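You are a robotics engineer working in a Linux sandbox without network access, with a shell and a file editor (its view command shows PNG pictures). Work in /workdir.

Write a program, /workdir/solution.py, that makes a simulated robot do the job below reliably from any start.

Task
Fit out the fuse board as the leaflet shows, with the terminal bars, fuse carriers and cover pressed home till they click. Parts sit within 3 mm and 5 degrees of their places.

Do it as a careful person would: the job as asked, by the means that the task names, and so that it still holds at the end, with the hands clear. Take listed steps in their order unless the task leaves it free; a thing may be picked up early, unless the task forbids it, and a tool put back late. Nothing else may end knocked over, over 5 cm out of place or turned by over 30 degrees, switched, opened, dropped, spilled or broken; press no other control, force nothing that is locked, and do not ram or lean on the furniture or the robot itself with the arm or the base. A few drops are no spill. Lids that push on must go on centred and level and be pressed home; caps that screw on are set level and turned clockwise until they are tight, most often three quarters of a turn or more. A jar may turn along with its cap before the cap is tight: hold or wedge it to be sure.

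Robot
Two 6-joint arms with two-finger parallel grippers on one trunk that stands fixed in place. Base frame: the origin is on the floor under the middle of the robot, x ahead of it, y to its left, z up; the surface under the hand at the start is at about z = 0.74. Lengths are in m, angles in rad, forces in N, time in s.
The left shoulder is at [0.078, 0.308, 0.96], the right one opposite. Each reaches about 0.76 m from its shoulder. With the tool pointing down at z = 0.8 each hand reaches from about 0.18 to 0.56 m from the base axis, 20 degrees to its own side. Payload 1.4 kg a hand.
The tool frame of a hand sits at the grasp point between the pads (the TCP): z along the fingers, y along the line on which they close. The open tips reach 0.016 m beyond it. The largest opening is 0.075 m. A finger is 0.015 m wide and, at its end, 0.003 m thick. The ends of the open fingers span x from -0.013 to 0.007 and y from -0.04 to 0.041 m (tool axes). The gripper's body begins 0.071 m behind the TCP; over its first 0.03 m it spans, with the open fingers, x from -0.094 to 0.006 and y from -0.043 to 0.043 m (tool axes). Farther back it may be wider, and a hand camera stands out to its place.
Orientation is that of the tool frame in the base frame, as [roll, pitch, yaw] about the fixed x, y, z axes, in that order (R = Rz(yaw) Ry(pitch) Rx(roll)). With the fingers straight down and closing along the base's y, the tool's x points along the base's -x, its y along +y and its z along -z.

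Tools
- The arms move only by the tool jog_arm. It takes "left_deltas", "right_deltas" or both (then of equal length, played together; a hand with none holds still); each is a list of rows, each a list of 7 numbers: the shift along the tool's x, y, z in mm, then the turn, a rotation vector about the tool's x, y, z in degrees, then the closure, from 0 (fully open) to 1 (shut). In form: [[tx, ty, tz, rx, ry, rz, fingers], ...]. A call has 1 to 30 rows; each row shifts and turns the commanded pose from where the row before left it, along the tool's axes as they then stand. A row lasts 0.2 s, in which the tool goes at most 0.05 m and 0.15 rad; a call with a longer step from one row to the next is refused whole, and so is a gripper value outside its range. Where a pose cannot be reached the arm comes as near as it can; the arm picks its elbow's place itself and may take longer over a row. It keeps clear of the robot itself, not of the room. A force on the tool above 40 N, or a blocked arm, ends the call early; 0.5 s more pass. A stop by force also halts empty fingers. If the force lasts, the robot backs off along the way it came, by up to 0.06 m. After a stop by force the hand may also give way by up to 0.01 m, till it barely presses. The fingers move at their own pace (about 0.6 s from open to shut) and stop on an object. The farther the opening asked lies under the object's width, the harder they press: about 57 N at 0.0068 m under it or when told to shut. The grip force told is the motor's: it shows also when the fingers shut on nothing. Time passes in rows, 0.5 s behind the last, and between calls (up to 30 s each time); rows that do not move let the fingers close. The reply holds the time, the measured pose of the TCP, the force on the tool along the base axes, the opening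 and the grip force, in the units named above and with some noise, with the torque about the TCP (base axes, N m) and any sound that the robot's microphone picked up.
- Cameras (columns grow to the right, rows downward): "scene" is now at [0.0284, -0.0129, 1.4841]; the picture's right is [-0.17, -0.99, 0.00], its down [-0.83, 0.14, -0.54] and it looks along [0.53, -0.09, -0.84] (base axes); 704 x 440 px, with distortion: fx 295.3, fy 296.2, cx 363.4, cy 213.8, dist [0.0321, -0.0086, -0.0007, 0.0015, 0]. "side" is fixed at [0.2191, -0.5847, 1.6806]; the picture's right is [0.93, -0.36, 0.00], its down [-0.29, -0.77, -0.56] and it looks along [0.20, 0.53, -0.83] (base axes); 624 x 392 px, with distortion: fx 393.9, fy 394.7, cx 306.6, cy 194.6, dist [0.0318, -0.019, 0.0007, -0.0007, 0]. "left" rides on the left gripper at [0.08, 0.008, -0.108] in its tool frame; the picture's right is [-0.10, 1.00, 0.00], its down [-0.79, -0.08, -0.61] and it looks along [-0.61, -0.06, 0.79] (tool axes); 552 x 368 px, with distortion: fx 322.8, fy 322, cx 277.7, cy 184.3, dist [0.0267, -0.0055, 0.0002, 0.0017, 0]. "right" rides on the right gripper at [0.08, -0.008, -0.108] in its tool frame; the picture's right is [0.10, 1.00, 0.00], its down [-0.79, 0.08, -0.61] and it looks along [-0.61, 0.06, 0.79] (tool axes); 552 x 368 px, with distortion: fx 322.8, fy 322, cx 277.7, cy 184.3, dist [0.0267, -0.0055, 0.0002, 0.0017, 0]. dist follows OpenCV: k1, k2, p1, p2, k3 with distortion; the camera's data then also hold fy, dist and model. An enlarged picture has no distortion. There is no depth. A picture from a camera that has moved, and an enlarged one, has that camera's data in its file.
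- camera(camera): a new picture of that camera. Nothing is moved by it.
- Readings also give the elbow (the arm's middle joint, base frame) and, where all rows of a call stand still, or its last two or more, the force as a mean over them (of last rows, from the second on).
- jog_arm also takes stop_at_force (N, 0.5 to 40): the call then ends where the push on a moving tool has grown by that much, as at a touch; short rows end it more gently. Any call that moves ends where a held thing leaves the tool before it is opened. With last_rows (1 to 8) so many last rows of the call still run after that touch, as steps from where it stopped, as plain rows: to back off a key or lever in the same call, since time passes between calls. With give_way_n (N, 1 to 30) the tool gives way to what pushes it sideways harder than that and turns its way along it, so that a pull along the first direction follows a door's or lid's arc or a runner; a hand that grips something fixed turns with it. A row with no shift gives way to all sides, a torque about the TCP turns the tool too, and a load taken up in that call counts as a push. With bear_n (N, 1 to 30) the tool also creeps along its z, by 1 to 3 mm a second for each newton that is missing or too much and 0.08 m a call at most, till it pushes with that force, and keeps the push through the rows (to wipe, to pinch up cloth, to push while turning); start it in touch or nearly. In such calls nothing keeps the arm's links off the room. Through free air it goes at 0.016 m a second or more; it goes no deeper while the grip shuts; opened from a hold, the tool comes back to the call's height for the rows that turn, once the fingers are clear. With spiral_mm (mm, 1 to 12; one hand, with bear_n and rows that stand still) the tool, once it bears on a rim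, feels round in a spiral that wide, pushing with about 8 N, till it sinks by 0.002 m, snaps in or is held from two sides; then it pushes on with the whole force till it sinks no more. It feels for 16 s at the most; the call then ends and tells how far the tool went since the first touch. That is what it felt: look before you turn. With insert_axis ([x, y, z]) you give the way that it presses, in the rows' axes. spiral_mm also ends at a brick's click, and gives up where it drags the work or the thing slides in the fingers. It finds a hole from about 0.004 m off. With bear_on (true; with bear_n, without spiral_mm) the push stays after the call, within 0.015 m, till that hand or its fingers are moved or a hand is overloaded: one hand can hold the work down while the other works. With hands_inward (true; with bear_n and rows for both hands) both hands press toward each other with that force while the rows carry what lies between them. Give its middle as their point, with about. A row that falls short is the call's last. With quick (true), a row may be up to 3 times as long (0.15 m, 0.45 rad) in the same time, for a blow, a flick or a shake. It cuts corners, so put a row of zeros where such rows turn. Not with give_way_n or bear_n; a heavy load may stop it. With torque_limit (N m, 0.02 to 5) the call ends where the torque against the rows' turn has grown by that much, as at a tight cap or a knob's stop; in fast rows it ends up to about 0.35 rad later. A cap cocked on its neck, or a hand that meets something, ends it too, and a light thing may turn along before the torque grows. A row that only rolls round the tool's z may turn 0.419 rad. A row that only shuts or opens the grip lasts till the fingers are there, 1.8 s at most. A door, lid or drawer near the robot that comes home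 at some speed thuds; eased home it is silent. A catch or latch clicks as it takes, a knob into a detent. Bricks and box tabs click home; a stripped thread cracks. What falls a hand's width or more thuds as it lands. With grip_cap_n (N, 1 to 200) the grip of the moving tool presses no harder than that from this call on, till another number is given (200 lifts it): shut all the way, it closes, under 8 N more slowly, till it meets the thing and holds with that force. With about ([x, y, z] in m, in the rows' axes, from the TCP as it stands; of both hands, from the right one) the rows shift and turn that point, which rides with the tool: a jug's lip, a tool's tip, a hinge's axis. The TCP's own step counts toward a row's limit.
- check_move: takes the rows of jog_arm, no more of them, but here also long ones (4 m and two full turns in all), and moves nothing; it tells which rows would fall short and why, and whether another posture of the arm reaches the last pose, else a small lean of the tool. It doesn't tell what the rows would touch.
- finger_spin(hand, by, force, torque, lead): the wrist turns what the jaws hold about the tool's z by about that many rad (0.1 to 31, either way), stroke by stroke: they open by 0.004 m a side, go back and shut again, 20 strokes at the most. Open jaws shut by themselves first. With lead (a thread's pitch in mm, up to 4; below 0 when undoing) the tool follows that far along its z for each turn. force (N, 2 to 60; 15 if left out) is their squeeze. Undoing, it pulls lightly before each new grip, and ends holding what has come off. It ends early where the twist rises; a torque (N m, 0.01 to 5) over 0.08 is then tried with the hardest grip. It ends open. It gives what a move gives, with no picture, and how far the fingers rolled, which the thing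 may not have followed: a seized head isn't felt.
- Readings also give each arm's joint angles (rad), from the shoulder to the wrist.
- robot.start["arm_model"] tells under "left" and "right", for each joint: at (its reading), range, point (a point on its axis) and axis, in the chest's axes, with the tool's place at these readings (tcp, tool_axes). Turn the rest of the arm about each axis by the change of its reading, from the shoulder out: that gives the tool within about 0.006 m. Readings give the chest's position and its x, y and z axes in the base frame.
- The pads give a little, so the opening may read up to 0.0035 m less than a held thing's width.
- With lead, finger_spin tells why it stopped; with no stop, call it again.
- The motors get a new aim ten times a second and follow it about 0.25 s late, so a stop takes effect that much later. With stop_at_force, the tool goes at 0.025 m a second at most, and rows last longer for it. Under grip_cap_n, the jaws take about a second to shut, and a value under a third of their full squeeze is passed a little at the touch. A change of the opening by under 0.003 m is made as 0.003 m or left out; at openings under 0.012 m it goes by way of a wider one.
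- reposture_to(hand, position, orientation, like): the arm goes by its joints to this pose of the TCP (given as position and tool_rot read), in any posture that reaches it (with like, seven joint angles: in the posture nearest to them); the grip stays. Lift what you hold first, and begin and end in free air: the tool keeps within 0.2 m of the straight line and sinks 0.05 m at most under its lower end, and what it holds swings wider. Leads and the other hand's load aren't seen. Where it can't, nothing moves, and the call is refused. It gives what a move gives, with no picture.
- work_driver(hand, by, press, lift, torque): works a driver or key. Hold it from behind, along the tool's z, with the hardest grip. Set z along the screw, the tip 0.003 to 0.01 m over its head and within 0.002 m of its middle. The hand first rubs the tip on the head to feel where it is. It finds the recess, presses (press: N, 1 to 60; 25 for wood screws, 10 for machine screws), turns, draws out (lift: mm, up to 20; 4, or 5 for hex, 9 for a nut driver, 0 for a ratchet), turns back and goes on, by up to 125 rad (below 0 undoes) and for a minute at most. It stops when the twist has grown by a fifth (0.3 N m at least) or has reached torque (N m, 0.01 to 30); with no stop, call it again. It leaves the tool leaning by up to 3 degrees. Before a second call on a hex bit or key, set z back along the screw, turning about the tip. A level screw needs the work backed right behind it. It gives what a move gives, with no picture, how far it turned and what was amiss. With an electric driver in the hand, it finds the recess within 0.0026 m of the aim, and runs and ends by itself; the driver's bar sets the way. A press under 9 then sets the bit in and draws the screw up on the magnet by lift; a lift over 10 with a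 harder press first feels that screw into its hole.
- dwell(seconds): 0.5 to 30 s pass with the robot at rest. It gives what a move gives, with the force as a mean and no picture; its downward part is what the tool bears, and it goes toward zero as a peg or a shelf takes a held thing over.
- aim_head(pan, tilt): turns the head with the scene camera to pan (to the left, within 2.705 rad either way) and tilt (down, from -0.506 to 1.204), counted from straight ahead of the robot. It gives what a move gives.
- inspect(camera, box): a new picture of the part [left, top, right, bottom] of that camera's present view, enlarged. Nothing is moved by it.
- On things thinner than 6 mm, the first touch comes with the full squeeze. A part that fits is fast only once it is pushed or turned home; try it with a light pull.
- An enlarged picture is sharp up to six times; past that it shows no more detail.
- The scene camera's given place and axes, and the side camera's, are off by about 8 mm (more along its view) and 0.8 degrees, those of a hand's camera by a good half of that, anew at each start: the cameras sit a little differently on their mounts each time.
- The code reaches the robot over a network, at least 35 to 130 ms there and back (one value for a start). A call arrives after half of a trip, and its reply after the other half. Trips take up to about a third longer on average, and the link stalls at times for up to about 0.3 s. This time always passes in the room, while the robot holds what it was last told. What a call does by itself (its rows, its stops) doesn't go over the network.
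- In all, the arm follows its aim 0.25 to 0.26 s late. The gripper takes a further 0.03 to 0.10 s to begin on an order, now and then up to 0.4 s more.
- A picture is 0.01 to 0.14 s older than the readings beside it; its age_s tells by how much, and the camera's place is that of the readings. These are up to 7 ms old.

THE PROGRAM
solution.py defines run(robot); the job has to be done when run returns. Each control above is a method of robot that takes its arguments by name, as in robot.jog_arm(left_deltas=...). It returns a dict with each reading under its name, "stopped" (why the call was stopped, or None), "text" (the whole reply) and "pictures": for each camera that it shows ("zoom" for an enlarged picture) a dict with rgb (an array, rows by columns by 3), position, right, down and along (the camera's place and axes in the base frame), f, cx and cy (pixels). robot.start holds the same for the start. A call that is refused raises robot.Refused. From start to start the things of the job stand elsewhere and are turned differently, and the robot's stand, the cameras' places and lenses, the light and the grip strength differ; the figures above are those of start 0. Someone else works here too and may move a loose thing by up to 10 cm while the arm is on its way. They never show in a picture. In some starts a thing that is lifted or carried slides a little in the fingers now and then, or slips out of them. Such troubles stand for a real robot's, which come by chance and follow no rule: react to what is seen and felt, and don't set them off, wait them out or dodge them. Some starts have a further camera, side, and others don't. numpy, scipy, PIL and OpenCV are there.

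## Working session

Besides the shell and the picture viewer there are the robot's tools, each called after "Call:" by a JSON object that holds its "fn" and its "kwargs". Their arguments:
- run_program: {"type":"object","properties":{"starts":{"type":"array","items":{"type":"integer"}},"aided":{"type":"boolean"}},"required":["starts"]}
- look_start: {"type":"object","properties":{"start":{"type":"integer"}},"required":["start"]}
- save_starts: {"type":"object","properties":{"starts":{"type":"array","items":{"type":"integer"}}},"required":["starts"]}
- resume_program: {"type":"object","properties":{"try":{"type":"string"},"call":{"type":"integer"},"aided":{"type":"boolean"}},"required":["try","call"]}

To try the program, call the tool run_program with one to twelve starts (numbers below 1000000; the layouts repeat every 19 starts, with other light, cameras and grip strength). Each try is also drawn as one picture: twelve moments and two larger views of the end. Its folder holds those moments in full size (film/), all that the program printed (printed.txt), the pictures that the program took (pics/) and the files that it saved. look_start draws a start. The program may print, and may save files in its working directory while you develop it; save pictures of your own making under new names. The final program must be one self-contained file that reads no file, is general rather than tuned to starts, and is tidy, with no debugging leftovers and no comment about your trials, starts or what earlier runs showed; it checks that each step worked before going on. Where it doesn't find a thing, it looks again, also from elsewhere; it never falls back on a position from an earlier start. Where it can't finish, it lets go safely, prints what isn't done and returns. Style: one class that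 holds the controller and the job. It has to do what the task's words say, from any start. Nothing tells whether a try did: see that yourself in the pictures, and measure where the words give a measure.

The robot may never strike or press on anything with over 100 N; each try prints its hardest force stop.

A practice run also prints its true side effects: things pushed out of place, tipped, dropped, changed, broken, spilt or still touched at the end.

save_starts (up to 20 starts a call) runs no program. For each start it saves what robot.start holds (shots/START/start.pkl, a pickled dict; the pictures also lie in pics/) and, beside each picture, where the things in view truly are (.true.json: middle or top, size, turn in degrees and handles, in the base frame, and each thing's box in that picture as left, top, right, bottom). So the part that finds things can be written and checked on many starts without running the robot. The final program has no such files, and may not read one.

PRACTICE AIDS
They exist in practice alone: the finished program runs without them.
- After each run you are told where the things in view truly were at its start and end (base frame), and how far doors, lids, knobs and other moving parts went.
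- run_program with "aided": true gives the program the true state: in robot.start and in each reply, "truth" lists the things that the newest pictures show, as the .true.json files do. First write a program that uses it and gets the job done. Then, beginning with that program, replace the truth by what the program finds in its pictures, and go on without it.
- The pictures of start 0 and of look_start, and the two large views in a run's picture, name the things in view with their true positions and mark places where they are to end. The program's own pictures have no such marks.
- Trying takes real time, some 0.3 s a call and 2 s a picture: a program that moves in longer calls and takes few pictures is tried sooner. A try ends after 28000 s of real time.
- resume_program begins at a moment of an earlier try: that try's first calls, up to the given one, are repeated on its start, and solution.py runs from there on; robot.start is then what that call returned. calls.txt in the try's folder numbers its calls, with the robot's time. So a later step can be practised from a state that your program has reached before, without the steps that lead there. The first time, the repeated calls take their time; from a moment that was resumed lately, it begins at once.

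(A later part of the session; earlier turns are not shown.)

```bash
cd /workdir; cat src/e_arm.py
```

```text
# ---------------------------------------------------------------- arm kinematics

JOINTS = [0, 1, 3, 4, 5, 6]
STIFFNESS = np.array([75, 75, 75, 12, 12, 12]) * 1000.0    # N mm per rad
MOST_GIVE = np.radians(7.5)    # a joint that trails its aim by much more counts as blocked
ELBOW_STRAIGHT = np.radians(14)
WRIST, WRIST_REACH = (-44, 0, -166), 615.0    # the wrist in the tool frame, and a bound on its reach

# An arm's errors: joint offsets, sag under gravity, the arm's base and its tool.
ERROR_MEAN = np.r_[np.zeros(6), np.radians([0, 0.7, 0, 1.8, 2, 0]), np.zeros(12)]
ERROR_SPREAD = np.r_[np.radians([1, 1.2, 1.2, 2, 2, 2]), np.radians([0.01, 0.7, 0.7, 1.2, 1.5, 0.5]),
                     14, 14, 6, np.radians([0.6, 0.6, 0.8]), 1.5, 1.5, 1.5, np.radians([0.4, 0.4, 0.4])]
ERROR_DRIFT = 0.01 * ERROR_SPREAD + np.r_[np.zeros(12), 0.4, 0.4, 0.5, np.zeros(9)]


def make_arm(name, start):
    model = start["arm_model"][name]
    chest = frame(np.array(start["chest position"]) * 1000,
                  Rotation.from_matrix(np.array(start["chest axes"]).T).as_matrix())
    axes = np.array(model["axis"])[JOINTS] @ chest[:3, :3].T
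    tool_axes = Rotation.from_matrix(np.array(model["tool_axes"]).T).as_matrix()
    low, high = np.array(model["range"])[JOINTS].T
    low[2] = ELBOW_STRAIGHT
    return Record(name=name, side=1 if name == "left" else -1, low=low, high=high,
                  at=np.array(model["at"])[JOINTS], axes=axes / np.linalg.norm(axes, axis=1)[:, None],
                  points=apply(chest, np.array(model["point"])[JOINTS] * 1000),
                  home=chest @ frame(np.array(model["tcp"]) * 1000, tool_axes),
                  error=ERROR_MEAN.copy(), cov=np.diag(ERROR_SPREAD ** 2),
                  trim=np.zeros(3), closure=0.0, held=None, goal=None, failures=[])


def forward(arm, joints):
    """The tool's pose as it would be read at these joint angles, and its Jacobian."""
    pose, points, axes = np.eye(4), np.empty((6, 3)), np.empty((6, 3))
    for n, (point, axis, angle) in enumerate(zip(arm.points, arm.axes, joints - arm.at)):
        points[n], axes[n] = apply(pose, point), pose[:3, :3] @ axis
        turned = turn(axis * angle)
        pose = pose @ frame(point - turned @ point, turned)
    pose = pose @ arm.home
    return pose, np.r_[np.cross(axes, pose[:3, 3] - points).T, axes.T]


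def solve(arm, target, joints=None):
    """Joint angles within the ranges that come nearest to a pose, and the miss in mm."""
    if joints is None:
        towards = target[:3, 3] - arm.points[0]
        joints = np.array([np.arctan2(towards[1], towards[0]) * arm.axes[0, 2], 1.0, 1.2, 0.5, 1.57, 0.0])
    scale, misses = np.array([1, 1, 1, 200, 200, 200]), [np.inf] * 2
    for _ in range(25):
        pose, jacobian = forward(arm, joints)
        miss = (between(pose, target).reshape(2, 3) @ pose[:3, :3].T).ravel() * scale
        misses.append(np.linalg.norm(miss))
        if misses[-1] < 0.01 or 0.99 < misses[-1] / misses[-3] < 1.01:
            break
        jacobian = jacobian * scale[:, None]
        change = np.linalg.solve(jacobian.T @ jacobian + 30 * np.eye(6), jacobian.T @ miss)
        joints = np.clip(joints + change * min(1, 0.4 / np.abs(change).max()), arm.low, arm.high)
    return joints, misses[-1]


def give(arm, joints, force, lever):
    """How far the joints' aims must lead for a push with this force at this offset from the tool."""
    return forward(arm, joints)[1].T @ np.r_[force, np.cross(lever, force)] / STIFFNESS


def bent(arm, joints, error):
    """How far the joints truly are from their readings."""
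    pose, jacobian = forward(arm, joints)
    weight_at = pose[:3, :3] @ (-40, 0, -110)
    lever = -(jacobian[2] + np.cross(jacobian[3:].T, weight_at)[:, 2])
    return error[:6] + error[6:12] * lever / 300


def base_shift(arm, error):
    return frame(arm.points[0]) @ step(error[12:18]) @ frame(-arm.points[0])


def true_pose(arm, joints, error=None):
    error = arm.error if error is None else error
    return base_shift(arm, error) @ forward(arm, joints + bent(arm, joints, error))[0] @ step(error[18:])


def joints_for(arm, target):
    """The joint readings that truly put the tool at this pose, and the room that they leave.

    The room is the distance in mm to the arm's full stretch, or less if a joint is near its stop.
    Near full stretch the elbow's friction reads as a large force and stops the arm.
    """
    joints, miss = solve(arm, inverse(base_shift(arm, arm.error)) @ target @ inverse(step(arm.error[18:])))
    joints = joints - bent(arm, joints - bent(arm, joints, arm.error), arm.error)
    slack = 128 * (1 - np.cos(joints[2] - ELBOW_STRAIGHT))
    return joints, min(slack, *85 * np.minimum(joints - arm.low, arm.high - joints)) if miss < 0.1 else -miss


def drawn_back(arm, pose, room):
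    """The pose, or the nearest one towards the shoulder that leaves this much room."""
    towards = (arm.points[0] - pose[:3, 3]) * (1, 1, 0)
    poses = [frame(towards * back / np.linalg.norm(towards)) @ pose for back in range(0, 80, 4)]
    return next((nearer for nearer in poses if joints_for(arm, nearer)[1] >= room), pose)


def error_slopes(arm):
    """How the tool's present pose, in its own axes, changes with each of the arm's errors."""
    pose = true_pose(arm, arm.joints)
    return np.array([between(pose, true_pose(arm, arm.joints, arm.error + nudge)) / 1e-4
                     for nudge in 1e-4 * np.eye(len(arm.error))]).T


def learn(arm, seen, cov):
    """Kalman update of the arm's errors from a sighting of its tool's pose."""
    slopes = error_slopes(arm)
    arm.cov = arm.cov + np.diag(ERROR_DRIFT ** 2)
    gain = arm.cov @ slopes.T @ np.linalg.inv(slopes @ arm.cov @ slopes.T + cov + spread(0.7, 0.15))
    arm.error = arm.error + gain @ between(true_pose(arm, arm.joints), seen)
    arm.cov = arm.cov - gain @ slopes @ arm.cov


def tool_doubt(arm):
    """Covariance of the tool's true pose, in its own axes."""
    slopes = error_slopes(arm)
    return slopes @ arm.cov @ slopes.T + spread(1.0, 0.25)


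def pointing(position, yaw=0.0, lean=0.0):
    """A tool pose with the fingers down, leant away from its camera and turned about the vertical."""
    return frame(position) @ spin(z=yaw) @ spin(y=180 - lean)


def grasp(kind, lean, flip=0.0, roll=0.0, skew=0.0):
    """The tool's pose in a part's frame. With roll or skew the closing fingers have to turn the part."""
    shape = KINDS[kind]
    pose = spin(z=flip + skew) @ spin(y=roll) @ pointing((0, 0, 0), 90, lean)
    tips = apply(pose, list(product((-6, 6), (-shape.size[0] / 2, shape.size[0] / 2), [APEX[2]])))
    pinch = apply(pose, (np.clip(lean / 10, -2, 2), 0, 12))
    return frame((-pinch[0], -pinch[1], shape.tip - tips[:, 2].min())) @ pose


@cache
def opening_for(kind, lean, roll, skew, slack):
    """The opening at which the fingers pass beside a part with this much to spare."""
    part = [(solid([block(0, 0, KINDS[kind].base, KINDS[kind].size, "white")]), inverse(grasp(kind, lean, 0, roll, skew)))]
    openings = np.arange(KINDS[kind].size[0] + slack, FULL_OPENING, 2)
    return next((opening for opening in openings if clearance(hand_points(opening), part) > 0.4 * slack), FULL_OPENING)


def hook(kind, lean, flip, beyond):
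    """The shut hand's pose in a part's frame: leant across the part, its tips beyond the far upper edge."""
    pose, side = spin(y=-lean) @ pointing((0, 0, 0), 90), np.sign(lean)
    touch = apply(pose, (0, side * (3 + 0.18 * beyond), APEX[2] - beyond))
    return spin(z=flip) @ frame((side * KINDS[kind].size[0] / 2, 0, top_of(kind)) - touch) @ pose


def poking(point, yaw, lean):
    """The shut hand's pose with the lowest edge of its tips on a point."""
    pose = pointing((0, 0, 0), yaw, lean)
    return frame(point - apply(pose, (np.clip(lean, -6, 6), 0, APEX[2]))) @ pose


@cache
def hand_points(opening):
    """Points on the fingers, the gripper's body and the camera, in the tool frame."""
    points = [(x, side * (opening / 2 + y), APEX[2] - up) for up in np.r_[0:30:4, 30:80:10]
              for x in np.linspace(-6 - up - 0.6 * max(up - 28, 0), 6, 4 + int(up / 8))
              for y in (0, 3 + 0.18 * up + 0.2 * max(up - 28, 0)) for side in (-1, 1)]
    body = product(np.linspace(-94, 6, 7), np.linspace(-43, 43, 6), (-71, -101))
    camera = product((60, 80, 100), (-26, -9, 9, 26), (-128, -108, -88))
    return np.array([*points, *body, *camera])


def surface_points(model):
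    return np.concatenate([list(product(*(np.linspace(*side, int(np.ptp(side) / 10) + 2) for side in span)))
                           for span in model.span])


def clearance(points, obstacles):
    """The least distance of points from the boxes of (model, pose) pairs, up to 30; below zero inside one."""
    least = 30.0
    for model, pose in obstacles:
        local = apply(inverse(pose), points)
        low, high = model.span[:, :, 0], model.span[:, :, 1]
        near = local[(np.maximum(low.min(0) - local, local - high.max(0)) < max(least, 0)).all(1), None]
        outside = np.maximum(low - near, near - high)
        least = (np.linalg.norm(np.maximum(outside, 0), axis=2) + np.minimum(outside.max(2), 0)).min(initial=least)
    return least
```

```bash
cd /workdir; sed -n 1,360p src/f_job.py
```

```text
# ---------------------------------------------------------------- the controller and the job

LEANS = (-35, -30, -25, -20, -15, -10, 0, 10, 15, 20, 25, 30, 35, 40, 44, 48, 52, 56, 60, 64)
DOWN = 5.0    # a shield that stands no higher over its seat than this is all the way in
FLEX = 0.45    # mm for each newton by which the arm bends without its readings showing it
AIMS = ((-0.6, 0), (-2.2, 0), (1.2, 0), (-0.6, 2), (-0.6, -2), (-4, 0), (3, 0),
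        (-2.5, 2), (-2.5, -2), (1.2, 2), (1.2, -2), (-0.6, 0))    # where to try when a part lands on a rim
NUDGES = ((0, 0), (-4, 0), (4, 0), (0, 2), (0, -2))    # sideways forces that free a part hanging on an edge
PUSHES = (4, 10, 14, 18, 21, 24, 27, 30)    # the forces with which the fingertips press a part home
GRIP_DOUBT = spread((0.6, 1.8, 1.5), (1.5, 1, 1))    # of a part's pose in the hand
SHAKE = (0, 0.5, -0.5, 0.5, -0.5, 0)    # small rolls of the hand, which free the joints from their friction


class FuseBoardJob:
    """Steps that fail raise RuntimeError; the hand then lets go, looks again and tries anew."""

    def __init__(self, robot):
        self.robot = robot
        self.sizes = {name: picture["rgb"].shape[1::-1] for name, picture in robot.start["pictures"].items()}
        self.arms = [make_arm(name, robot.start) for name in ("left", "right")]
        self.seats, self.loose, self.mirages = seats(), [], []
        self.board = self.leaflet = self.head = self.whole = self.working = self.pressed = None
        self.take_readings(robot.start)
        for arm in self.arms:
            arm.aim = arm.read
            arm.eye = inverse(make_view(robot.start["pictures"][arm.name]).told) @ arm.read

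    # ------------------------------------------------------------ moving

    def take_readings(self, reply):
        if self.pressed is not None and any(sound in str(reply.get("heard")) for sound in ("snap", "click")):
            self.pressed.filled = self.pressed.done = True
        for arm in self.arms:
            axes = Rotation.from_euler("xyz", reply[f"{arm.name}_tool_rot"]).as_matrix()
            arm.read = frame(np.array(reply[f"{arm.name}_position"]) * 1000, axes)
            arm.joints = solve(arm, arm.read, np.array(reply[f"{arm.name}_joint angles"])[JOINTS])[0]
            arm.pose = true_pose(arm, arm.joints)
            arm.opening = reply[f"{arm.name}_opening"] * 1000
            arm.force = np.array(reply[f"{arm.name}_ft_force"])

    def send(self, arm, aims=(), pace=30.0, still=0, pushing=False):
        """Leads the command through poses, in rows rounded as the robot rounds them; False if a push is stopped."""
        rows = []
        for aim in aims:
            start, twist = arm.aim, between(arm.aim, aim)
            count = int(max(np.linalg.norm(twist[:3]) / pace, np.linalg.norm(twist[3:]) / 0.12)) + 1
            for n in range(1, count + 1):
                row = between(arm.aim, start @ step(twist * n / count))
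                rows.append([*row[:3].round(1), *np.degrees(row[3:]).round(2), arm.closure])
                arm.aim = arm.aim @ frame(rows[-1][:3]) @ spin(*rows[-1][3:6])
        rows = np.array(rows + [[0] * 6 + [arm.closure]] * still, float).tolist()
        for first in range(0, len(rows), 30):
            reply = self.robot.jog_arm(**{f"{arm.name}_deltas": rows[first:first + 30]})
            self.take_readings(reply)
            if reply["stopped"] or "out of reach" in reply["text"]:
                self.hold_still(arm, reply)
                if pushing and reply["stopped"]:
                    return False
                raise RuntimeError(f"the {arm.name} arm was stopped: {reply['stopped'] or 'out of reach'}")
        return True

    def hold_still(self, arm, reply):
        """A stop changes the command by an unknown amount; this sets it to the pose of the reply."""
        arm.aim = arm.read
        with suppress(self.robot.Refused):
            self.take_readings(self.robot.reposture_to(
                hand=arm.name, position=reply[f"{arm.name}_position"], orientation=reply[f"{arm.name}_tool_rot"],
                like=reply[f"{arm.name}_joint angles"]))

    def set_fingers(self, arm, opening):
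        arm.closure = float(np.clip(1 - opening / FULL_OPENING, 0, 1))
        for _ in range(3):
            with suppress(RuntimeError):
                return self.send(arm, still=3)
        raise RuntimeError(f"the {arm.name} fingers do not move")

    def reach(self, arm, target):
        joints, room = joints_for(arm, target)
        if room < 2:
            raise RuntimeError(f"the {arm.name} arm cannot reach {target[:3, 3].round()}")
        return joints

    def command(self, arm, target, force=0.0, point=None, aside=(0, 0)):
        """The command that holds the tool at a pose while a point of it pushes down, and perhaps aside."""
        joints = self.reach(arm, target)
        weight = 0 if arm.held is None else KINDS[arm.held.thing.kind].weight
        lead = give(arm, joints, (*aside, weight - force), (0, 0, 0) if point is None else point - target[:3, 3])
        return frame(arm.trim) @ forward(arm, np.clip(joints + lead, arm.low + 0.02, arm.high - 0.02))[0]

    def glide(self, arm, target, pace=10.0, shake=SHAKE):
        """Goes straight to a nearby pose; gives how far the tool stays off, along the base axes."""
        aim = self.command(arm, target)
        self.send(arm, [aim @ spin(z=roll) for roll in shake], pace)
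        return (arm.pose - target)[:3, 3]

    def settle(self, arm, target, within=1.0, pace=10.0, rounds=5):
        """Glides to a pose and trims the command until the tool is there."""
        for count in range(rounds):
            miss = self.glide(arm, target, pace)
            note('  settle', miss) #DEV
            if np.linalg.norm(miss[:2]) < within and abs(miss[2]) < 2 + within:
                break
            arm.trim = np.clip(arm.trim - (0.4 if count else 0.15) * miss, (-4, -4, -4), (4, 4, 12))
        return miss

    def rise(self, arm, height, pace=6.0):
        """Goes straight up, and a little towards the robot if the arm is at full stretch."""
        target = drawn_back(arm, raised(arm.pose, height), 7)
        for _ in range(3):
            if self.glide(arm, target, pace, SHAKE[-3:])[2] > -4:
                break

    def sweep(self, arm, *stations, pace=35.0):
        """A free move by the joints, through these joint angles."""
        path = [solve(arm, arm.aim, arm.joints)[0]]
        for joints in stations:
            path += list(np.linspace(path[-1], joints, int(np.abs(joints - path[-1]).max() / 0.11) + 2)[1:])
        arm.trim = np.zeros(3)
        self.send(arm, [forward(arm, joints)[0] for joints in path[1:]], pace)

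    def obstacles(self, without=None):
        things = [(thing.model, thing.pose) for thing in self.loose if thing is not without]
        return [(self.board_model(), self.board), self.leaflet, *things]

    def travel(self, arm, target):
        """Goes to a pose over everything in between, and not along the leaflet at the back."""
        points = hand_points(FULL_OPENING * (1 - arm.closure) if arm.held is None else arm.opening)
        if arm.held is not None:
            points = np.r_[points, apply(arm.held.pose, surface_points(arm.held.model))]
        start, obstacles = arm.pose, self.obstacles()
        drawn = [frame((min(0, 600 - pose[0, 3]), 0, 0)) @ pose for pose in (start, target)]
        way = [start, *drawn, target] if np.linalg.norm((start - target)[:2, 3]) > 60 else [start, target]
        level = min(max(start[2, 3], target[2, 3]), min(start[2, 3], target[2, 3]) + 60)
        floor = TABLE_Z + (62 if len(way) > 2 else 15)
        for lift in (0, 12, 25, 40, 55, 70, 90, 115):
            stations = [joints_for(arm, drawn_back(arm, raised(pose, max(0, level + lift - pose[2, 3])), 11))[0]
                        for pose in way]
            swept = np.concatenate([apply(true_pose(arm, joints), points)
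                                    for a, b in zip(stations, stations[1:])
                                    for joints in np.linspace(a, b, int(np.abs(a - b).max() / 0.04) + 2)])
            if swept[:, 2].min() > floor and clearance(swept, obstacles) > 12:
                break
        pace = 35 if arm.held is None else 25
        if level + lift > start[2, 3] + 10:
            self.sweep(arm, stations[0], pace=pace)
        self.sweep(arm, *stations[1:], pace=pace)
        if np.linalg.norm((true_pose(arm, stations[-1]) - target)[:3, 3]) > 2:
            self.sweep(arm, self.reach(arm, target), pace=15)

    def park(self, arm):
        """Takes the hand out of the head camera's view and out of the other hand's way."""
        target = pointing((170, arm.side * 540, 950), arm.side * 45)
        if self.board is None:
            self.sweep(arm, self.reach(arm, target))
        elif np.linalg.norm((arm.pose - target)[:3, 3]) > 60:
            self.travel(arm, target)

    def approach(self, arm, target, opening):
        """Parks the other hand and brings this one, empty, to a pose."""
        self.park(self.arms[arm is self.arms[0]])
        self.working, arm.closure = arm, float(1 - opening / FULL_OPENING)
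        self.travel(arm, target)

    def bear(self, arm, target, force, point=None, aside=(0, 0)):
        """Pushes a point down with a force; gives how far the tool is off the target."""
        aim = self.command(arm, target, force, point, aside)
        kept_up = self.send(arm, [aim @ spin(z=roll) for roll in SHAKE[-3:]], pace=10, pushing=True)
        miss = (arm.pose - target)[:3, 3] + (0, 0, FLEX * force * kept_up)
        note('bear', force, np.array(aside, float), arm.force, miss, between(target, arm.pose)[3:] * 57.3, self.pressed and self.pressed.done) #DEV
        return miss

    def strength(self, arm, target, point):
        """The hardest push that the arm can keep up in this pose."""
        return MOST_GIVE / np.abs(give(arm, joints_for(arm, target)[0], (0, 0, -1), point - target[:3, 3])).max()

    # ------------------------------------------------------------ seeing

    def picture(self, camera, box=None):
        box = (0, 0, *self.sizes[camera]) if box is None else box
        return make_view(self.robot.inspect(camera=camera, box=[int(side) for side in box])["pictures"]["zoom"])

    def zoom_on(self, camera, x, y):
        """An enlarged picture of the head camera that holds this stretch of the table."""
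        pixels = project(self.whole, apply(inverse(camera), list(product(x, y, (TABLE_Z, TABLE_Z + 50)))))
        return self.picture("scene", [*np.maximum(pixels.min(0), 0), *np.minimum(pixels.max(0), self.sizes["scene"])])

    def board_model(self, without=None):
        blocks = board_blocks()
        for seat in self.seats:
            if seat.filled and seat is not without:
                shape = KINDS[seat.kind]
                size = np.abs(seat.pose[:3, :3] @ shape.size)
                blocks.append(block(*apply(seat.pose, (0, 0, shape.base)), size, seat.colour, shape.radius, 0.4))
        return solid(blocks)

    def find_the_board(self):
        """Finds the board, from it the head camera's true pose, and the leaflet behind it."""
        for pan, tilt in ((0.0, 0.95), (0.15, 0.9), (-0.15, 1.0)):
            self.take_readings(self.robot.aim_head(pan=pan, tilt=tilt))
            self.whole = self.picture("scene")
            rough = find_board(self.whole)
            if rough is None:
                continue
            x, y = rough[:2, 3]
            view = self.zoom_on(self.whole.told, (x - 110, x + 110), (y - 215, y + 215))
            fit = locate(view, self.board_model(), inverse(view.told) @ rough, spread(8, 1.5))
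            if fit.quality > 0.5:
                board = levelled(view.told @ fit.pose, TABLE_Z)
                self.head = board @ inverse(fit.pose)
                self.leaflet = find_leaflet(self.whole, self.head, board)
                if self.leaflet is not None:
                    self.board = board
                    return
        raise RuntimeError("the board and its leaflet are not to be seen")

    def unseen(self):
        """The kinds and colours of the parts that are neither on the board nor known to lie elsewhere."""
        wanted = Counter((seat.kind, seat.colour) for seat in self.seats if not seat.filled)
        return list((wanted - Counter((thing.kind, thing.colour) for thing in self.loose)).elements())

    def take_stock(self, views, camera):
        """Adds the parts that these pictures show beside the things that are known already."""
        for view, (model, pose) in product(views, self.obstacles() + self.mirages):
            for span in model.span:
                hide(view, apply(inverse(camera) @ pose, list(product(*span))), 1)
        chart = table_map(views, camera)
        self.loose += find_parts(chart, self.unseen())
        note('stock', len(self.loose), [(t.kind, t.colour, t.pose[:2, 3].round(), t.info) for t in chart.found if len(views) == 1], self.unseen()) #DEV

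    def survey(self):
        """Finds the parts that are not yet on the board; the hands look for those hidden from the head."""
        for arm in self.arms:
            self.park(arm)
        self.loose = []
        self.take_stock([self.zoom_on(self.head, (290, 810), (y - 240, y + 240)) for y in (-340, 0, 340)], self.head)
        self.mirages = []
        note('survey', len(self.loose)) #DEV
        for arm, (x, y) in product(self.arms[::-1], ((540, 470), (540, 380), (530, 290), (490, 200), (440, 110))):
            if self.unseen():
                self.approach(arm, drawn_back(arm, pointing((x, arm.side * y, 880), -arm.side * 80), 12), 0)
                self.take_stock([self.look(arm)], arm.pose @ inverse(arm.eye))

    def calibrate_camera(self, arm):
        """Finds where the hand's camera truly sits from the fingertips, which stay dark on any background."""
        def misfit(twist):
            return np.r_[(project(view, apply(arm.eye @ step(twist), tips)) - found).ravel(),
                         twist[:3] * 0.05, twist[3:] * 40]
        self.set_fingers(arm, FULL_OPENING)
        tips, pictures = (APEX + (0, arm.opening / 2, 0)) * [(1, -1, 1), (1, 1, 1)], []
        for x, y, lean in ((300, 350, -10), (280, 280, -15), (260, 380, -20), (330, 420, -5), (250, 310, -10)):
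            self.sweep(arm, self.reach(arm, pointing((x, arm.side * y, 930), 0, lean)))
            view = self.picture(arm.name)
            pictures.append(view.rgb)
            view.rgb = np.max(pictures, 0)
            found = [find_apex(view, pixel) for pixel in project(view, apply(arm.eye, tips))]
            if len(pictures) >= 3 and all(pixel is not None for pixel in found):
                result = least_squares(misfit, np.zeros(6))
                note('eye', result.x * DEG, result.cost) #DEV
                if result.cost < 1.0:
                    arm.eye = arm.eye @ step(result.x)
                    return
        raise RuntimeError(f"the {arm.name} fingertips are not to be seen")

    def calibrate_arm(self, arm):
        """Looks at the board from several postures to learn the arm's errors."""
        self.park(self.arms[arm is self.arms[0]])
        good = 0
        for x, y, z, yaw, lean in ((80, -60, 160, 0, 15), (30, -30, 125, 0, 35), (110, -40, 120, 75, -20),
                                   (100, -70, 140, -25, 10), (60, -50, 170, 20, 25), (20, -80, 150, 0, 20)):
            target = pointing(apply(self.board, (-arm.side * x, y, z)), arm.side * yaw, lean)
            self.sweep(arm, self.reach(arm, drawn_back(arm, target, 14)))
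            good += self.sight_board(arm, self.look(arm), tries=1200 if good else 3000) is not None
            if good == 3:
                return
        raise RuntimeError(f"the {arm.name} camera does not make out the board")

    def look(self, arm):
        view = self.picture(arm.name)
        hide_hand(view, arm.eye, arm.opening)
        return view

    def sight_board(self, arm, view, covered=(), tries=800):
        """Learns from the board where the arm is; gives the board's pose in the camera's frame, or None."""
        view = Record(**{**vars(view), "free": view.free.copy()})
        if len(covered):
            hide(view, covered, 6)
        doubt, tool = tool_doubt(arm), inverse(self.board) @ arm.pose
        fit = locate(view, self.board_model(), arm.eye @ inverse(tool), carried(doubt, tool), tries=tries)
        seen = self.board @ inverse(fit.pose) @ arm.eye
        cov, surprise = carried(fit.cov, inverse(seen) @ self.board), between(arm.pose, seen)
        note('board', fit.match, fit.quality, surprise * DEG, np.sqrt(np.diag(cov)) * DEG) #DEV
        if fit.match < 0.5 or fit.quality < 0.45 or surprise @ np.linalg.solve(doubt + cov, surprise) > 50:
            return None
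        learn(arm, seen, cov)
        arm.pose = true_pose(arm, arm.joints)
        return fit.pose

    def sight_loose(self, arm, thing, closely=None):
        """A loose part's pose as this arm has to reckon with it here; closely: its pose in the last sighting."""
        view, camera = self.look(arm), arm.eye @ inverse(arm.pose)
        others = [(model, camera @ place) for model, place in self.obstacles(thing)
                  if np.linalg.norm((place - thing.pose)[:2, 3]) < 90 + 0.9 * model.span.max()]
        doubt = carried(tool_doubt(arm), inverse(thing.pose) @ arm.pose) + spread((3, 3, 1), (0.3, 0.3, 5))
        guesses = [] if closely is None else [(closely, spread(1.5, (0.4, 0.4, 2)))]
        for pose, cov in (*guesses, (thing.pose, doubt)):
            fit = locate(view, thing.model, camera @ pose, cov, others, tries=600)
            note('loose', fit.match, fit.quality, between(camera @ pose, fit.pose) * DEG) #DEV
            if fit.match > 0.5 and fit.quality > 0.45:
                pose = levelled(inverse(camera) @ fit.pose)
                thing.pose = levelled(pose, thing.pose[2, 3])
                return pose
        self.mirages.append((thing.model, thing.pose))
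        raise RuntimeError(f"the {thing.colour} {thing.kind} is not where it was")

    def sight_held(self, arm, view):
        """Measures anew how the part lies in the hand, where it may have slid; tells whether it was made out."""
        held = arm.held
        others = [(self.board_model(), arm.eye @ inverse(arm.pose) @ self.board)]
        near, far = (locate(view, held.model, arm.eye @ held.gripped, cov, others, tries=500)
                     for cov in (GRIP_DOUBT, GRIP_DOUBT + spread((0.3, 5, 4), (9, 1, 1))))
        for fit in near, far: note('held', fit.match, fit.quality, between(arm.eye @ held.gripped, fit.pose) * DEG) #DEV
        slid = far.match + far.quality > near.match + near.quality + 0.22
        fit = far if slid else near
        if fit.quality > 0.4:
            held.pose = inverse(arm.eye) @ fit.pose
            held.gripped = held.pose if slid else held.gripped
        return fit.quality > 0.4

    def sight_seated(self, arm, seat):
        """The pose, in its seat's frame, of a part that has been let go there; None if it is not made out."""
        view, model = self.look(arm), part_model(seat.kind, seat.colour)
        place = arm.eye @ inverse(arm.pose) @ self.board @ seat.pose
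        board = self.sight_board(arm, view, apply(raised(place, 2), corners(model)[::len(model.span)]))
        board = place @ inverse(seat.pose) if board is None else board
        for doubt in spread((0.8, 1, 2.5), (4, 3, 1)), spread((3, 1.5, 2.5), (4, 9, 1)):
            fit = locate(view, model, board @ raised(seat.pose, 1), doubt, [(self.board_model(seat), board)], tries=500)
            note('seated', fit.match, fit.quality, between(board @ seat.pose, fit.pose) * DEG) #DEV
            if fit.quality > 0.4:
                return inverse(board @ seat.pose) @ fit.pose
        return None

    def lies_flat(self, arm, seat):
        pose = self.sight_seated(arm, seat)
        return pose is not None and np.linalg.norm(pose[:3, 3]) < 2.5 and pose[2, 2] > np.cos(np.radians(4))

    # ------------------------------------------------------------ planning

    def strain(self, arm, tool, opening, obstacles, least_room=9):
        """A cost for a tool pose, from the room that joints and hand have and from mishaps at like poses."""
        points = apply(tool, hand_points(opening))
        if points[:, 2].min() < TABLE_Z - 3.5 or np.linalg.norm(apply(tool, WRIST) - arm.points[0]) > WRIST_REACH:
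            return np.inf
        room = joints_for(arm, raised(tool, 10))[1]
        gap = clearance(points, obstacles) if room > least_room else 0
        shunned = sum(15 + 25 * (np.linalg.norm(between(pose, tool)[3:]) < 0.15)
                      for pose in arm.failures if np.linalg.norm((pose - tool)[:3, 3]) < 30)
        return np.inf if gap < 0.5 else 0.15 * max(0, 22 - room) ** 2 + 8 * max(0, 3 - gap) + shunned

    def hands(self, least=-90, most=90):
        return [(number, lean) for number in (0, 1) for lean in LEANS if least <= lean <= most]
```

```bash
cd /workdir; sed -n 360,710p src/f_job.py
```

```text
        return [(number, lean) for number in (0, 1) for lean in LEANS if least <= lean <= most]

    def ways_to_take(self, thing, pose, hands, slants=()):
        """The best grip on a thing at this pose, for each (arm's number, lean) that has one."""
        around, points, ways = self.obstacles(thing), surface_points(thing.model), {}
        slants = [(0, 0), *dict.fromkeys((a * roll, b * skew) for roll, skew in slants for a in (-1, 1) for b in (-1, 1)
                                         if clearance(apply(pose @ spin(z=b * skew), points), around) > 4)]
        for hand, (roll, skew), flip, slack in product(hands, slants, (0, 180), (14, 8)):
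            cost, best = 1.5 * abs(roll) + 0.7 * abs(skew) + 14 - slack, ways.get(hand, Record(cost=np.inf))
            if cost < best.cost:
                grip = grasp(thing.kind, hand[1], flip, roll, skew)
                opening = opening_for(thing.kind, hand[1], roll, skew, slack)
                cost += self.strain(self.arms[hand[0]], pose @ grip, opening, around)
                if cost < best.cost:
                    ways[hand] = Record(cost=cost, grip=grip, opening=opening)
                    ways[hand].roll, ways[hand].skew = roll, skew #DEV
        return ways

    def ways_to_set(self, thing, goal, hands, tilts=()):
        """The best turn of a held thing at its goal, for each (arm's number, lean) that has one."""
        width, around, ways = KINDS[thing.kind].size[0], self.obstacles(thing), {}
        for (number, lean), flip, tilt in product(hands, (0, 180), both_ways(tilts)):
            turned = spin(z=flip) @ frame((0, 0, 0.09 * abs(tilt))) @ spin(y=tilt)
            tool = raised(goal @ turned @ grasp(thing.kind, lean), 3)
            cost = self.strain(self.arms[number], tool, width + 2, around) + 3 * abs(tilt) + 0.5 * abs(lean - 5)
            if cost < ways.get((number, lean), Record(cost=np.inf)).cost:
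                ways[number, lean] = Record(cost=cost, turned=turned)
        return ways

    def plan(self, thing, takings, settings):
        """The best pair of a way to take a thing and a way to set it down, or None."""
        return cheapest(Record(thing=thing, arm=self.arms[number], lean=lean, take=take, spot=None,
                               turned=settings[number, lean].turned,
                               cost=take.cost + settings[number, lean].cost + 10 * (self.arms[number] is not self.working))
                        for (number, lean), take in takings.items() if (number, lean) in settings)

    def plan_relay(self, thing, takings, settings):
        """A plan that takes a thing to a free spot on the table, from where it can be fitted."""
        hands = sorted(takings, key=lambda hand: takings[hand].cost + 0.5 * abs(hand[1]))[:3]
        around, points, plans = self.obstacles(thing), surface_points(thing.model), []
        for x, y, yaw in product((360, 405, 470), range(-120, 361, 60), (-90, -45, 0, 45)):
            spot = frame((x, y, TABLE_Z)) @ spin(z=yaw)
            if clearance(apply(spot, points), around) > 25:
                there = self.plan(thing, takings, self.ways_to_set(thing, spot, hands))
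                onward = there and self.plan(thing, self.ways_to_take(thing, spot, settings), settings)
                if onward:
                    there.spot = spot
                    there.cost += onward.cost + 0.03 * np.linalg.norm((spot - thing.pose)[:2, 3])
                    plans.append(there)
        return cheapest(plans)

    def plan_drag(self, thing):
        """A plan that hooks a far part from behind and draws it nearer along the table."""
        around, plans = self.obstacles(thing), []
        for arm, lean, flip, beyond in product(self.arms, range(-58, 59, 4), (0, 180), (10, 7, 4)):
            grip = hook(thing.kind, lean, flip, beyond)
            back = -np.sign(lean) * (thing.pose @ spin(z=flip))[:3, 0]
            cost = self.strain(arm, thing.pose @ grip, 0, around, 4) if abs(lean) > 20 else np.inf
            for length in range(15, 151, 15) if cost < np.inf else ():
                pose = frame(back * length) @ thing.pose
                if (clearance(apply(pose, surface_points(thing.model)), around) < 18
                        or self.strain(arm, pose @ grip, 0, around, 4) == np.inf):
                    break
                plans.append(Record(thing=thing, arm=arm, grip=grip, shift=back * length,
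                                    cost=cost + 0.5 * abs(lean) - 3 * beyond + max(pose[0, 3], 660) + 0.1 * length))
        return cheapest(plans)

    # ------------------------------------------------------------ handling parts

    def holds(self, arm):
        return arm.held is not None and abs(arm.opening - KINDS[arm.held.thing.kind].size[0]) < 4

    def pick(self, plan):
        """Takes a part and lifts it; gives False if, seen from near, it calls for another plan."""
        arm, thing, take, shape = plan.arm, plan.thing, plan.take, KINDS[plan.thing.kind]
        over, arm.goal = top_of(thing.kind) - shape.tip + 9, thing.pose @ take.grip
        self.approach(arm, drawn_back(arm, raised(arm.goal, over + 16), 9), take.opening)
        pose = self.sight_loose(arm, thing)
        if joints_for(arm, raised(pose @ take.grip, 10))[1] < 6:
            return False
        self.settle(arm, drawn_back(arm, raised(pose @ take.grip, over), 5), 2.0)
        target = self.sight_loose(arm, thing, pose) @ take.grip
        miss = self.settle(arm, target, 1.2, pace=3, rounds=4)
        if miss[2] > 3.2:
            raise RuntimeError(f"the fingers do not get down beside the {thing.colour} {thing.kind}")
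        self.set_fingers(arm, 0)
        note('gripped', miss, arm.opening) #DEV
        if abs(arm.opening - shape.size[0]) > 4:
            self.set_fingers(arm, max(take.opening, arm.opening + 6))
            raise RuntimeError(f"the fingers missed the {thing.colour} {thing.kind}")
        self.loose = [other for other in self.loose if other is not thing]
        held = inverse(grasp(thing.kind, plan.lean))
        held = held @ frame(-miss @ (target @ held)[:3, :3] * (0, 1, 1))
        rest = arm.joints if plan.spot is None else joints_for(arm, plan.spot @ plan.turned @ inverse(held))[0]
        arm.held = Record(thing=thing, model=part_model(thing.kind, thing.colour), pose=held, gripped=held, rest=rest)
        self.send(arm, [self.command(arm, drawn_back(arm, raised(arm.pose, shape.below + rise), 5))
                        for rise in (3, 8, 14, 22)], pace=5)
        if not self.holds(arm):
            raise RuntimeError(f"the {thing.colour} {thing.kind} has slipped out of the hand")
        return True

    def let_go(self, arm, target, slack):
        """Keeps the part lightly down on its place, opens the fingers a little and takes them straight up."""
        kind = arm.held.thing.kind
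        with suppress(RuntimeError):
            self.send(arm, [self.command(arm, target, 1.2)], pace=15)
        note('eased', (arm.pose - target)[:3, 3]) #DEV
        arm.held = None
        self.set_fingers(arm, KINDS[kind].size[0] + slack)
        self.rise(arm, top_of(kind) - KINDS[kind].tip + 16, pace=4)

    def put_down(self, arm):
        """Stands the held part on its resting place on the table, or in the rack's slots."""
        thing, below, goal = arm.held.thing, KINDS[arm.held.thing.kind].below, true_pose(arm, arm.held.rest)
        self.travel(arm, drawn_back(arm, raised(goal, below + 22), 9))
        for offset in AIMS:
            target = drawn_back(arm, frame((*offset, 0)) @ goal, 5)
            self.settle(arm, drawn_back(arm, raised(target, below + 8), 5), 1.0 if below else 3.0)
            self.glide(arm, target, pace=2)
            if self.bear(arm, target, 2)[2] < 9:
                break
        thing.pose = levelled(arm.pose @ arm.held.pose, thing.pose[2, 3])
        self.let_go(arm, target, 10)
        self.loose.append(thing)

    def drag(self, plan):
        """Hooks a part from behind with the shut fingers and draws it along the table."""
        arm, thing = plan.arm, plan.thing
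        arm.goal = thing.pose @ plan.grip
        self.approach(arm, drawn_back(arm, raised(arm.goal, 30), 11), 0)
        pose = self.sight_loose(arm, thing)
        if joints_for(arm, raised(pose @ plan.grip, 10))[1] < 2.5:
            return
        self.settle(arm, raised(pose @ plan.grip, 14), 2.0)
        target = self.sight_loose(arm, thing, pose) @ plan.grip
        self.glide(arm, target, pace=3)
        note('hooked', (arm.pose - target)[:3, 3]) #DEV
        self.send(arm, [self.command(arm, frame(plan.shift * share) @ target, 1.5) for share in np.linspace(0, 1, 8)],
                  pace=6)
        note('dragged', (arm.pose - target)[:3, 3], arm.force) #DEV
        self.rise(arm, 30)
        thing.pose = frame(plan.shift) @ thing.pose
        self.sight_loose(arm, thing)

    def line_up(self, arm, place, height):
        """Holds the part true over a place; gives the tool's pose for the part at that place."""
        for count in range(4):
            self.settle(arm, raised(place @ inverse(arm.held.pose), height + (0 if count else 5)), 1.0 if count else 2.5)
            view = self.look(arm)
            seen = self.sight_held(arm, view)
            board = self.sight_board(arm, view, apply(arm.eye @ arm.held.pose, corners(arm.held.model)))
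            if seen and board is not None and count:
                note('off', (self.board @ inverse(board) @ arm.eye @ arm.held.pose - place)[:3, 3]) #DEV
                break
        target = place @ inverse(arm.held.pose)
        if np.linalg.norm((arm.pose - target)[:2, 3]) > 1:
            self.settle(arm, raised(target, height))
        return target

    def press_in(self, arm, target, seat):
        """Lowers the held part into its seat and presses it down; the seat is filled if it goes in."""
        shape, self.pressed = KINDS[seat.kind], seat
        point = apply(target @ arm.held.pose, (0, 0, shape.base + shape.size[2] / 2))
        self.glide(arm, target, pace=2)
        height = self.bear(arm, target, 4, point)[2]
        if height > shape.caught:
            return
        most = max(1.25 * self.strength(arm, target, point), 11)
        for force in (force for force in shape.pushes if force <= most and not seat.done):
            for aside in NUDGES:
                height = self.bear(arm, target, force, point, aside)[2]
                if height < shape.firm or seat.done:
                    break
        seat.filled = seat.done or height < shape.firm

    def insert(self, seat, plan):
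        """Fits the held part into its seat, trying all round the aim if it lands on a rim."""
        arm, shape, place = plan.arm, KINDS[seat.kind], self.board @ seat.pose @ plan.turned
        target = arm.goal = place @ inverse(arm.held.pose)
        for offset in AIMS:
            try:
                if np.linalg.norm((arm.pose - target)[:2, 3]) > 20:
                    self.travel(arm, raised(target, shape.entry + 16))
                target = self.line_up(arm, frame((*offset, 0)) @ place, shape.entry + 6)
                self.press_in(arm, target, seat)
            except RuntimeError as mishap:
                note('mishap', mishap) #DEV
                print(f"{seat.name}: {mishap}")
                if not seat.filled:
                    self.retreat(arm)
            if seat.filled or not self.holds(arm):
                break
        if not seat.filled:
            raise RuntimeError(f"the {seat.name} is not in")
        self.let_go(arm, target, shape.release)
        if seat.kind == "shield":
            seat.done = self.lies_flat(arm, seat)
        else: self.lies_flat(arm, seat) #DEV

    def plan_push(self, seat, gripping):
        """The arm, tool pose and opening with which a part in its seat can be pressed hardest, and the point."""
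        place, shape = self.board @ seat.pose, KINDS[seat.kind]
        point, leans = apply(place, (0, 0, shape.press[0])), range(0, 50, 5)
        if gripping:
            ways = [(raised(place @ grasp(seat.kind, lean, flip), 5), shape.size[0] + slack)
                    for lean, flip, slack in product(leans, (0, 180), (16, 6))]
        else:
            ways = [(poking(point, yaw, lean), shape.press[1]) for lean, yaw in product(leans, (-30, -15, 0, 15, 30))]
        around = [(self.board_model(seat), self.board), *self.obstacles()[1:]]
        return cheapest(Record(arm=arm, target=target, opening=opening, point=point,
                               cost=0.3 * self.strain(arm, raised(target, 4), opening, around) - 0.1 * opening
                               + 4 * (arm is not self.working) - self.strength(arm, target, point))
                        for arm, (target, opening) in product(self.arms, ways))

    def push_home(self, seat):
        """Presses a part that lies in its seat, ever harder until it clicks.

        The fingertips do that from above; but they can tip a tall carrier over, so that is gripped if it will serve.
        """
        gripping = seat.kind == "carrier" and seat.pushed % 3 < 2
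        plan = self.plan_push(seat, gripping)
        arm, target, seat.pushed = plan.arm, plan.target, seat.pushed + 1
        note('== push', seat.name, arm.name, gripping, plan.opening, between(pointing(plan.point), target)[3:] * 57.3, self.strength(arm, target, plan.point)) #DEV
        arm.goal, over = target, 14 + 6 * gripping
        self.approach(arm, raised(target, over + 14), plan.opening)
        pose = self.sight_seated(arm, seat)
        if seat.kind == "carrier" and pose is not None:
            target = frame(self.board[:3, 0] * apply(pose, (0, 0, top_of(seat.kind)))[0]) @ target
        self.settle(arm, raised(target, over), 1.0)
        self.pressed = seat
        first = self.glide(arm, target, pace=3)
        note('down', first) #DEV
        most = min(1.4 * self.strength(arm, target, plan.point) + 2, PUSHES[-1]) * (first[2] < 5 or not gripping)
        try:
            if gripping and most:
                self.set_fingers(arm, 0)
            for force in (force for force in PUSHES if force <= most):
                miss = self.bear(arm, target, force, plan.point)
                seat.done |= seat.kind == "shield" and miss[2] < DOWN
                drift = np.abs((miss - first) @ self.board[:3, :2]) / (3 + 5 * gripping, 4 + 0.2 * force)
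                if seat.done or drift.max() > 1 or not -8 < miss[2] < 13:
                    break
        finally:
            self.send(arm, [self.command(arm, raised(plan.target, -3 * gripping), 1.2 * gripping)], pace=15, pushing=True)
            self.set_fingers(arm, plan.opening)
        self.rise(arm, over + 11, pace=4)
        self.lies_flat(arm, seat) #DEV
        if not seat.done:
            raise RuntimeError(f"the {seat.name} does not click")

    def fill(self, seat):
        """Gets a fitting part into a seat, by way of the table if it lies awkwardly."""
        things = [thing for thing in self.loose if (thing.kind, thing.colour) == (seat.kind, seat.colour)]
        if not things:
            raise RuntimeError(f"there is no {seat.colour} {seat.kind} to be seen")
        shape = KINDS[seat.kind]
        settings = self.ways_to_set(things[0], self.board @ seat.pose, self.hands(*shape.leans), shape.tilts)
        slants = () if shape.tilts else shape.slants
        for _ in range(8):
            plan = cheapest(self.plan(thing, self.ways_to_take(thing, thing.pose, settings, slants), settings)
                            for thing in things)
            if plan:
                note('==', seat.name, plan.arm.name, plan.lean, plan.take.roll, plan.take.skew, plan.take.opening, plan.cost, 'tilt', np.degrees(np.arcsin(plan.turned[2, 0]))) #DEV
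                if self.pick(plan):
                    return self.insert(seat, plan)
                continue
            takings = [self.ways_to_take(thing, thing.pose, self.hands(), shape.slants) for thing in things]
            plan = cheapest(self.plan_relay(thing, ways, settings) for thing, ways in zip(things, takings) if ways)
            if plan:
                note('== relay', plan.thing.pose[:2, 3], plan.arm.name, plan.lean, plan.take.roll, plan.take.skew, plan.take.opening, plan.cost, plan.spot[:2, 3], heading(plan.spot)) #DEV
                if self.pick(plan):
                    self.put_down(plan.arm)
                continue
            plan = cheapest(self.plan_drag(thing) for thing in things)
            if not plan:
                break
            note('== drag', plan.thing.pose[:2, 3], plan.arm.name, plan.shift) #DEV
            self.drag(plan)
        raise RuntimeError(f"the {seat.colour} {seat.kind} cannot be got at")

    def prepare(self):
        for arm in self.arms:
            self.calibrate_camera(arm)
            self.park(arm)
        self.find_the_board()
        for arm in self.arms:
            self.calibrate_arm(arm)
        self.survey()

    def retreat(self, arm):
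        """Lifts the hand clear, also through the stops that friction causes at full stretch."""
        target = drawn_back(arm, raised(arm.pose, 30), 16)
        for _ in range(6):
            with suppress(RuntimeError):
                self.glide(arm, target, 6, [0])
                return

    def free_hand(self):
        """After a mishap: lifts the working hand clear and puts what it holds back where that came from."""
        arm, self.pressed = self.working, None
        if arm is not None:
            self.retreat(arm)
            if self.holds(arm):
                self.put_down(arm)
            arm.held = None

    def persist(self, seat, task, state):
        """Works on a seat until it is in this state, looking the table over again after each mishap."""
        for arm in self.arms:
            arm.failures = []
        for attempt in range(7):
            try:
                if attempt:
                    self.free_hand()
                    self.survey()
                if not getattr(seat, state):
                    task(seat)
                self.pressed = None
                return
            except RuntimeError as mishap:
                note('MISHAP', mishap) #DEV
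                print(f"{seat.name}: {mishap}")
                if self.working is not None:
                    self.working.failures.append(self.working.goal)
        raise RuntimeError(f"the {seat.name} could not be fitted")

    def run(self):
        try:
            self.prepare()
            for seat in self.seats:
                self.persist(seat, self.fill, "filled")
                self.persist(seat, self.push_home, "done")
        except RuntimeError as mishap:
            print(f"Stopping: {mishap}.")
            for _ in range(3):
                with suppress(RuntimeError):
                    self.free_hand()
        for arm in self.arms:
            with suppress(RuntimeError):
                self.park(arm)
        missing = [seat.name for seat in self.seats if not seat.done]
        print("Not done: " + ", ".join(missing) + "." if missing else "The fuse board is fitted out.")


def run(robot):
    FuseBoardJob(robot).run()
```

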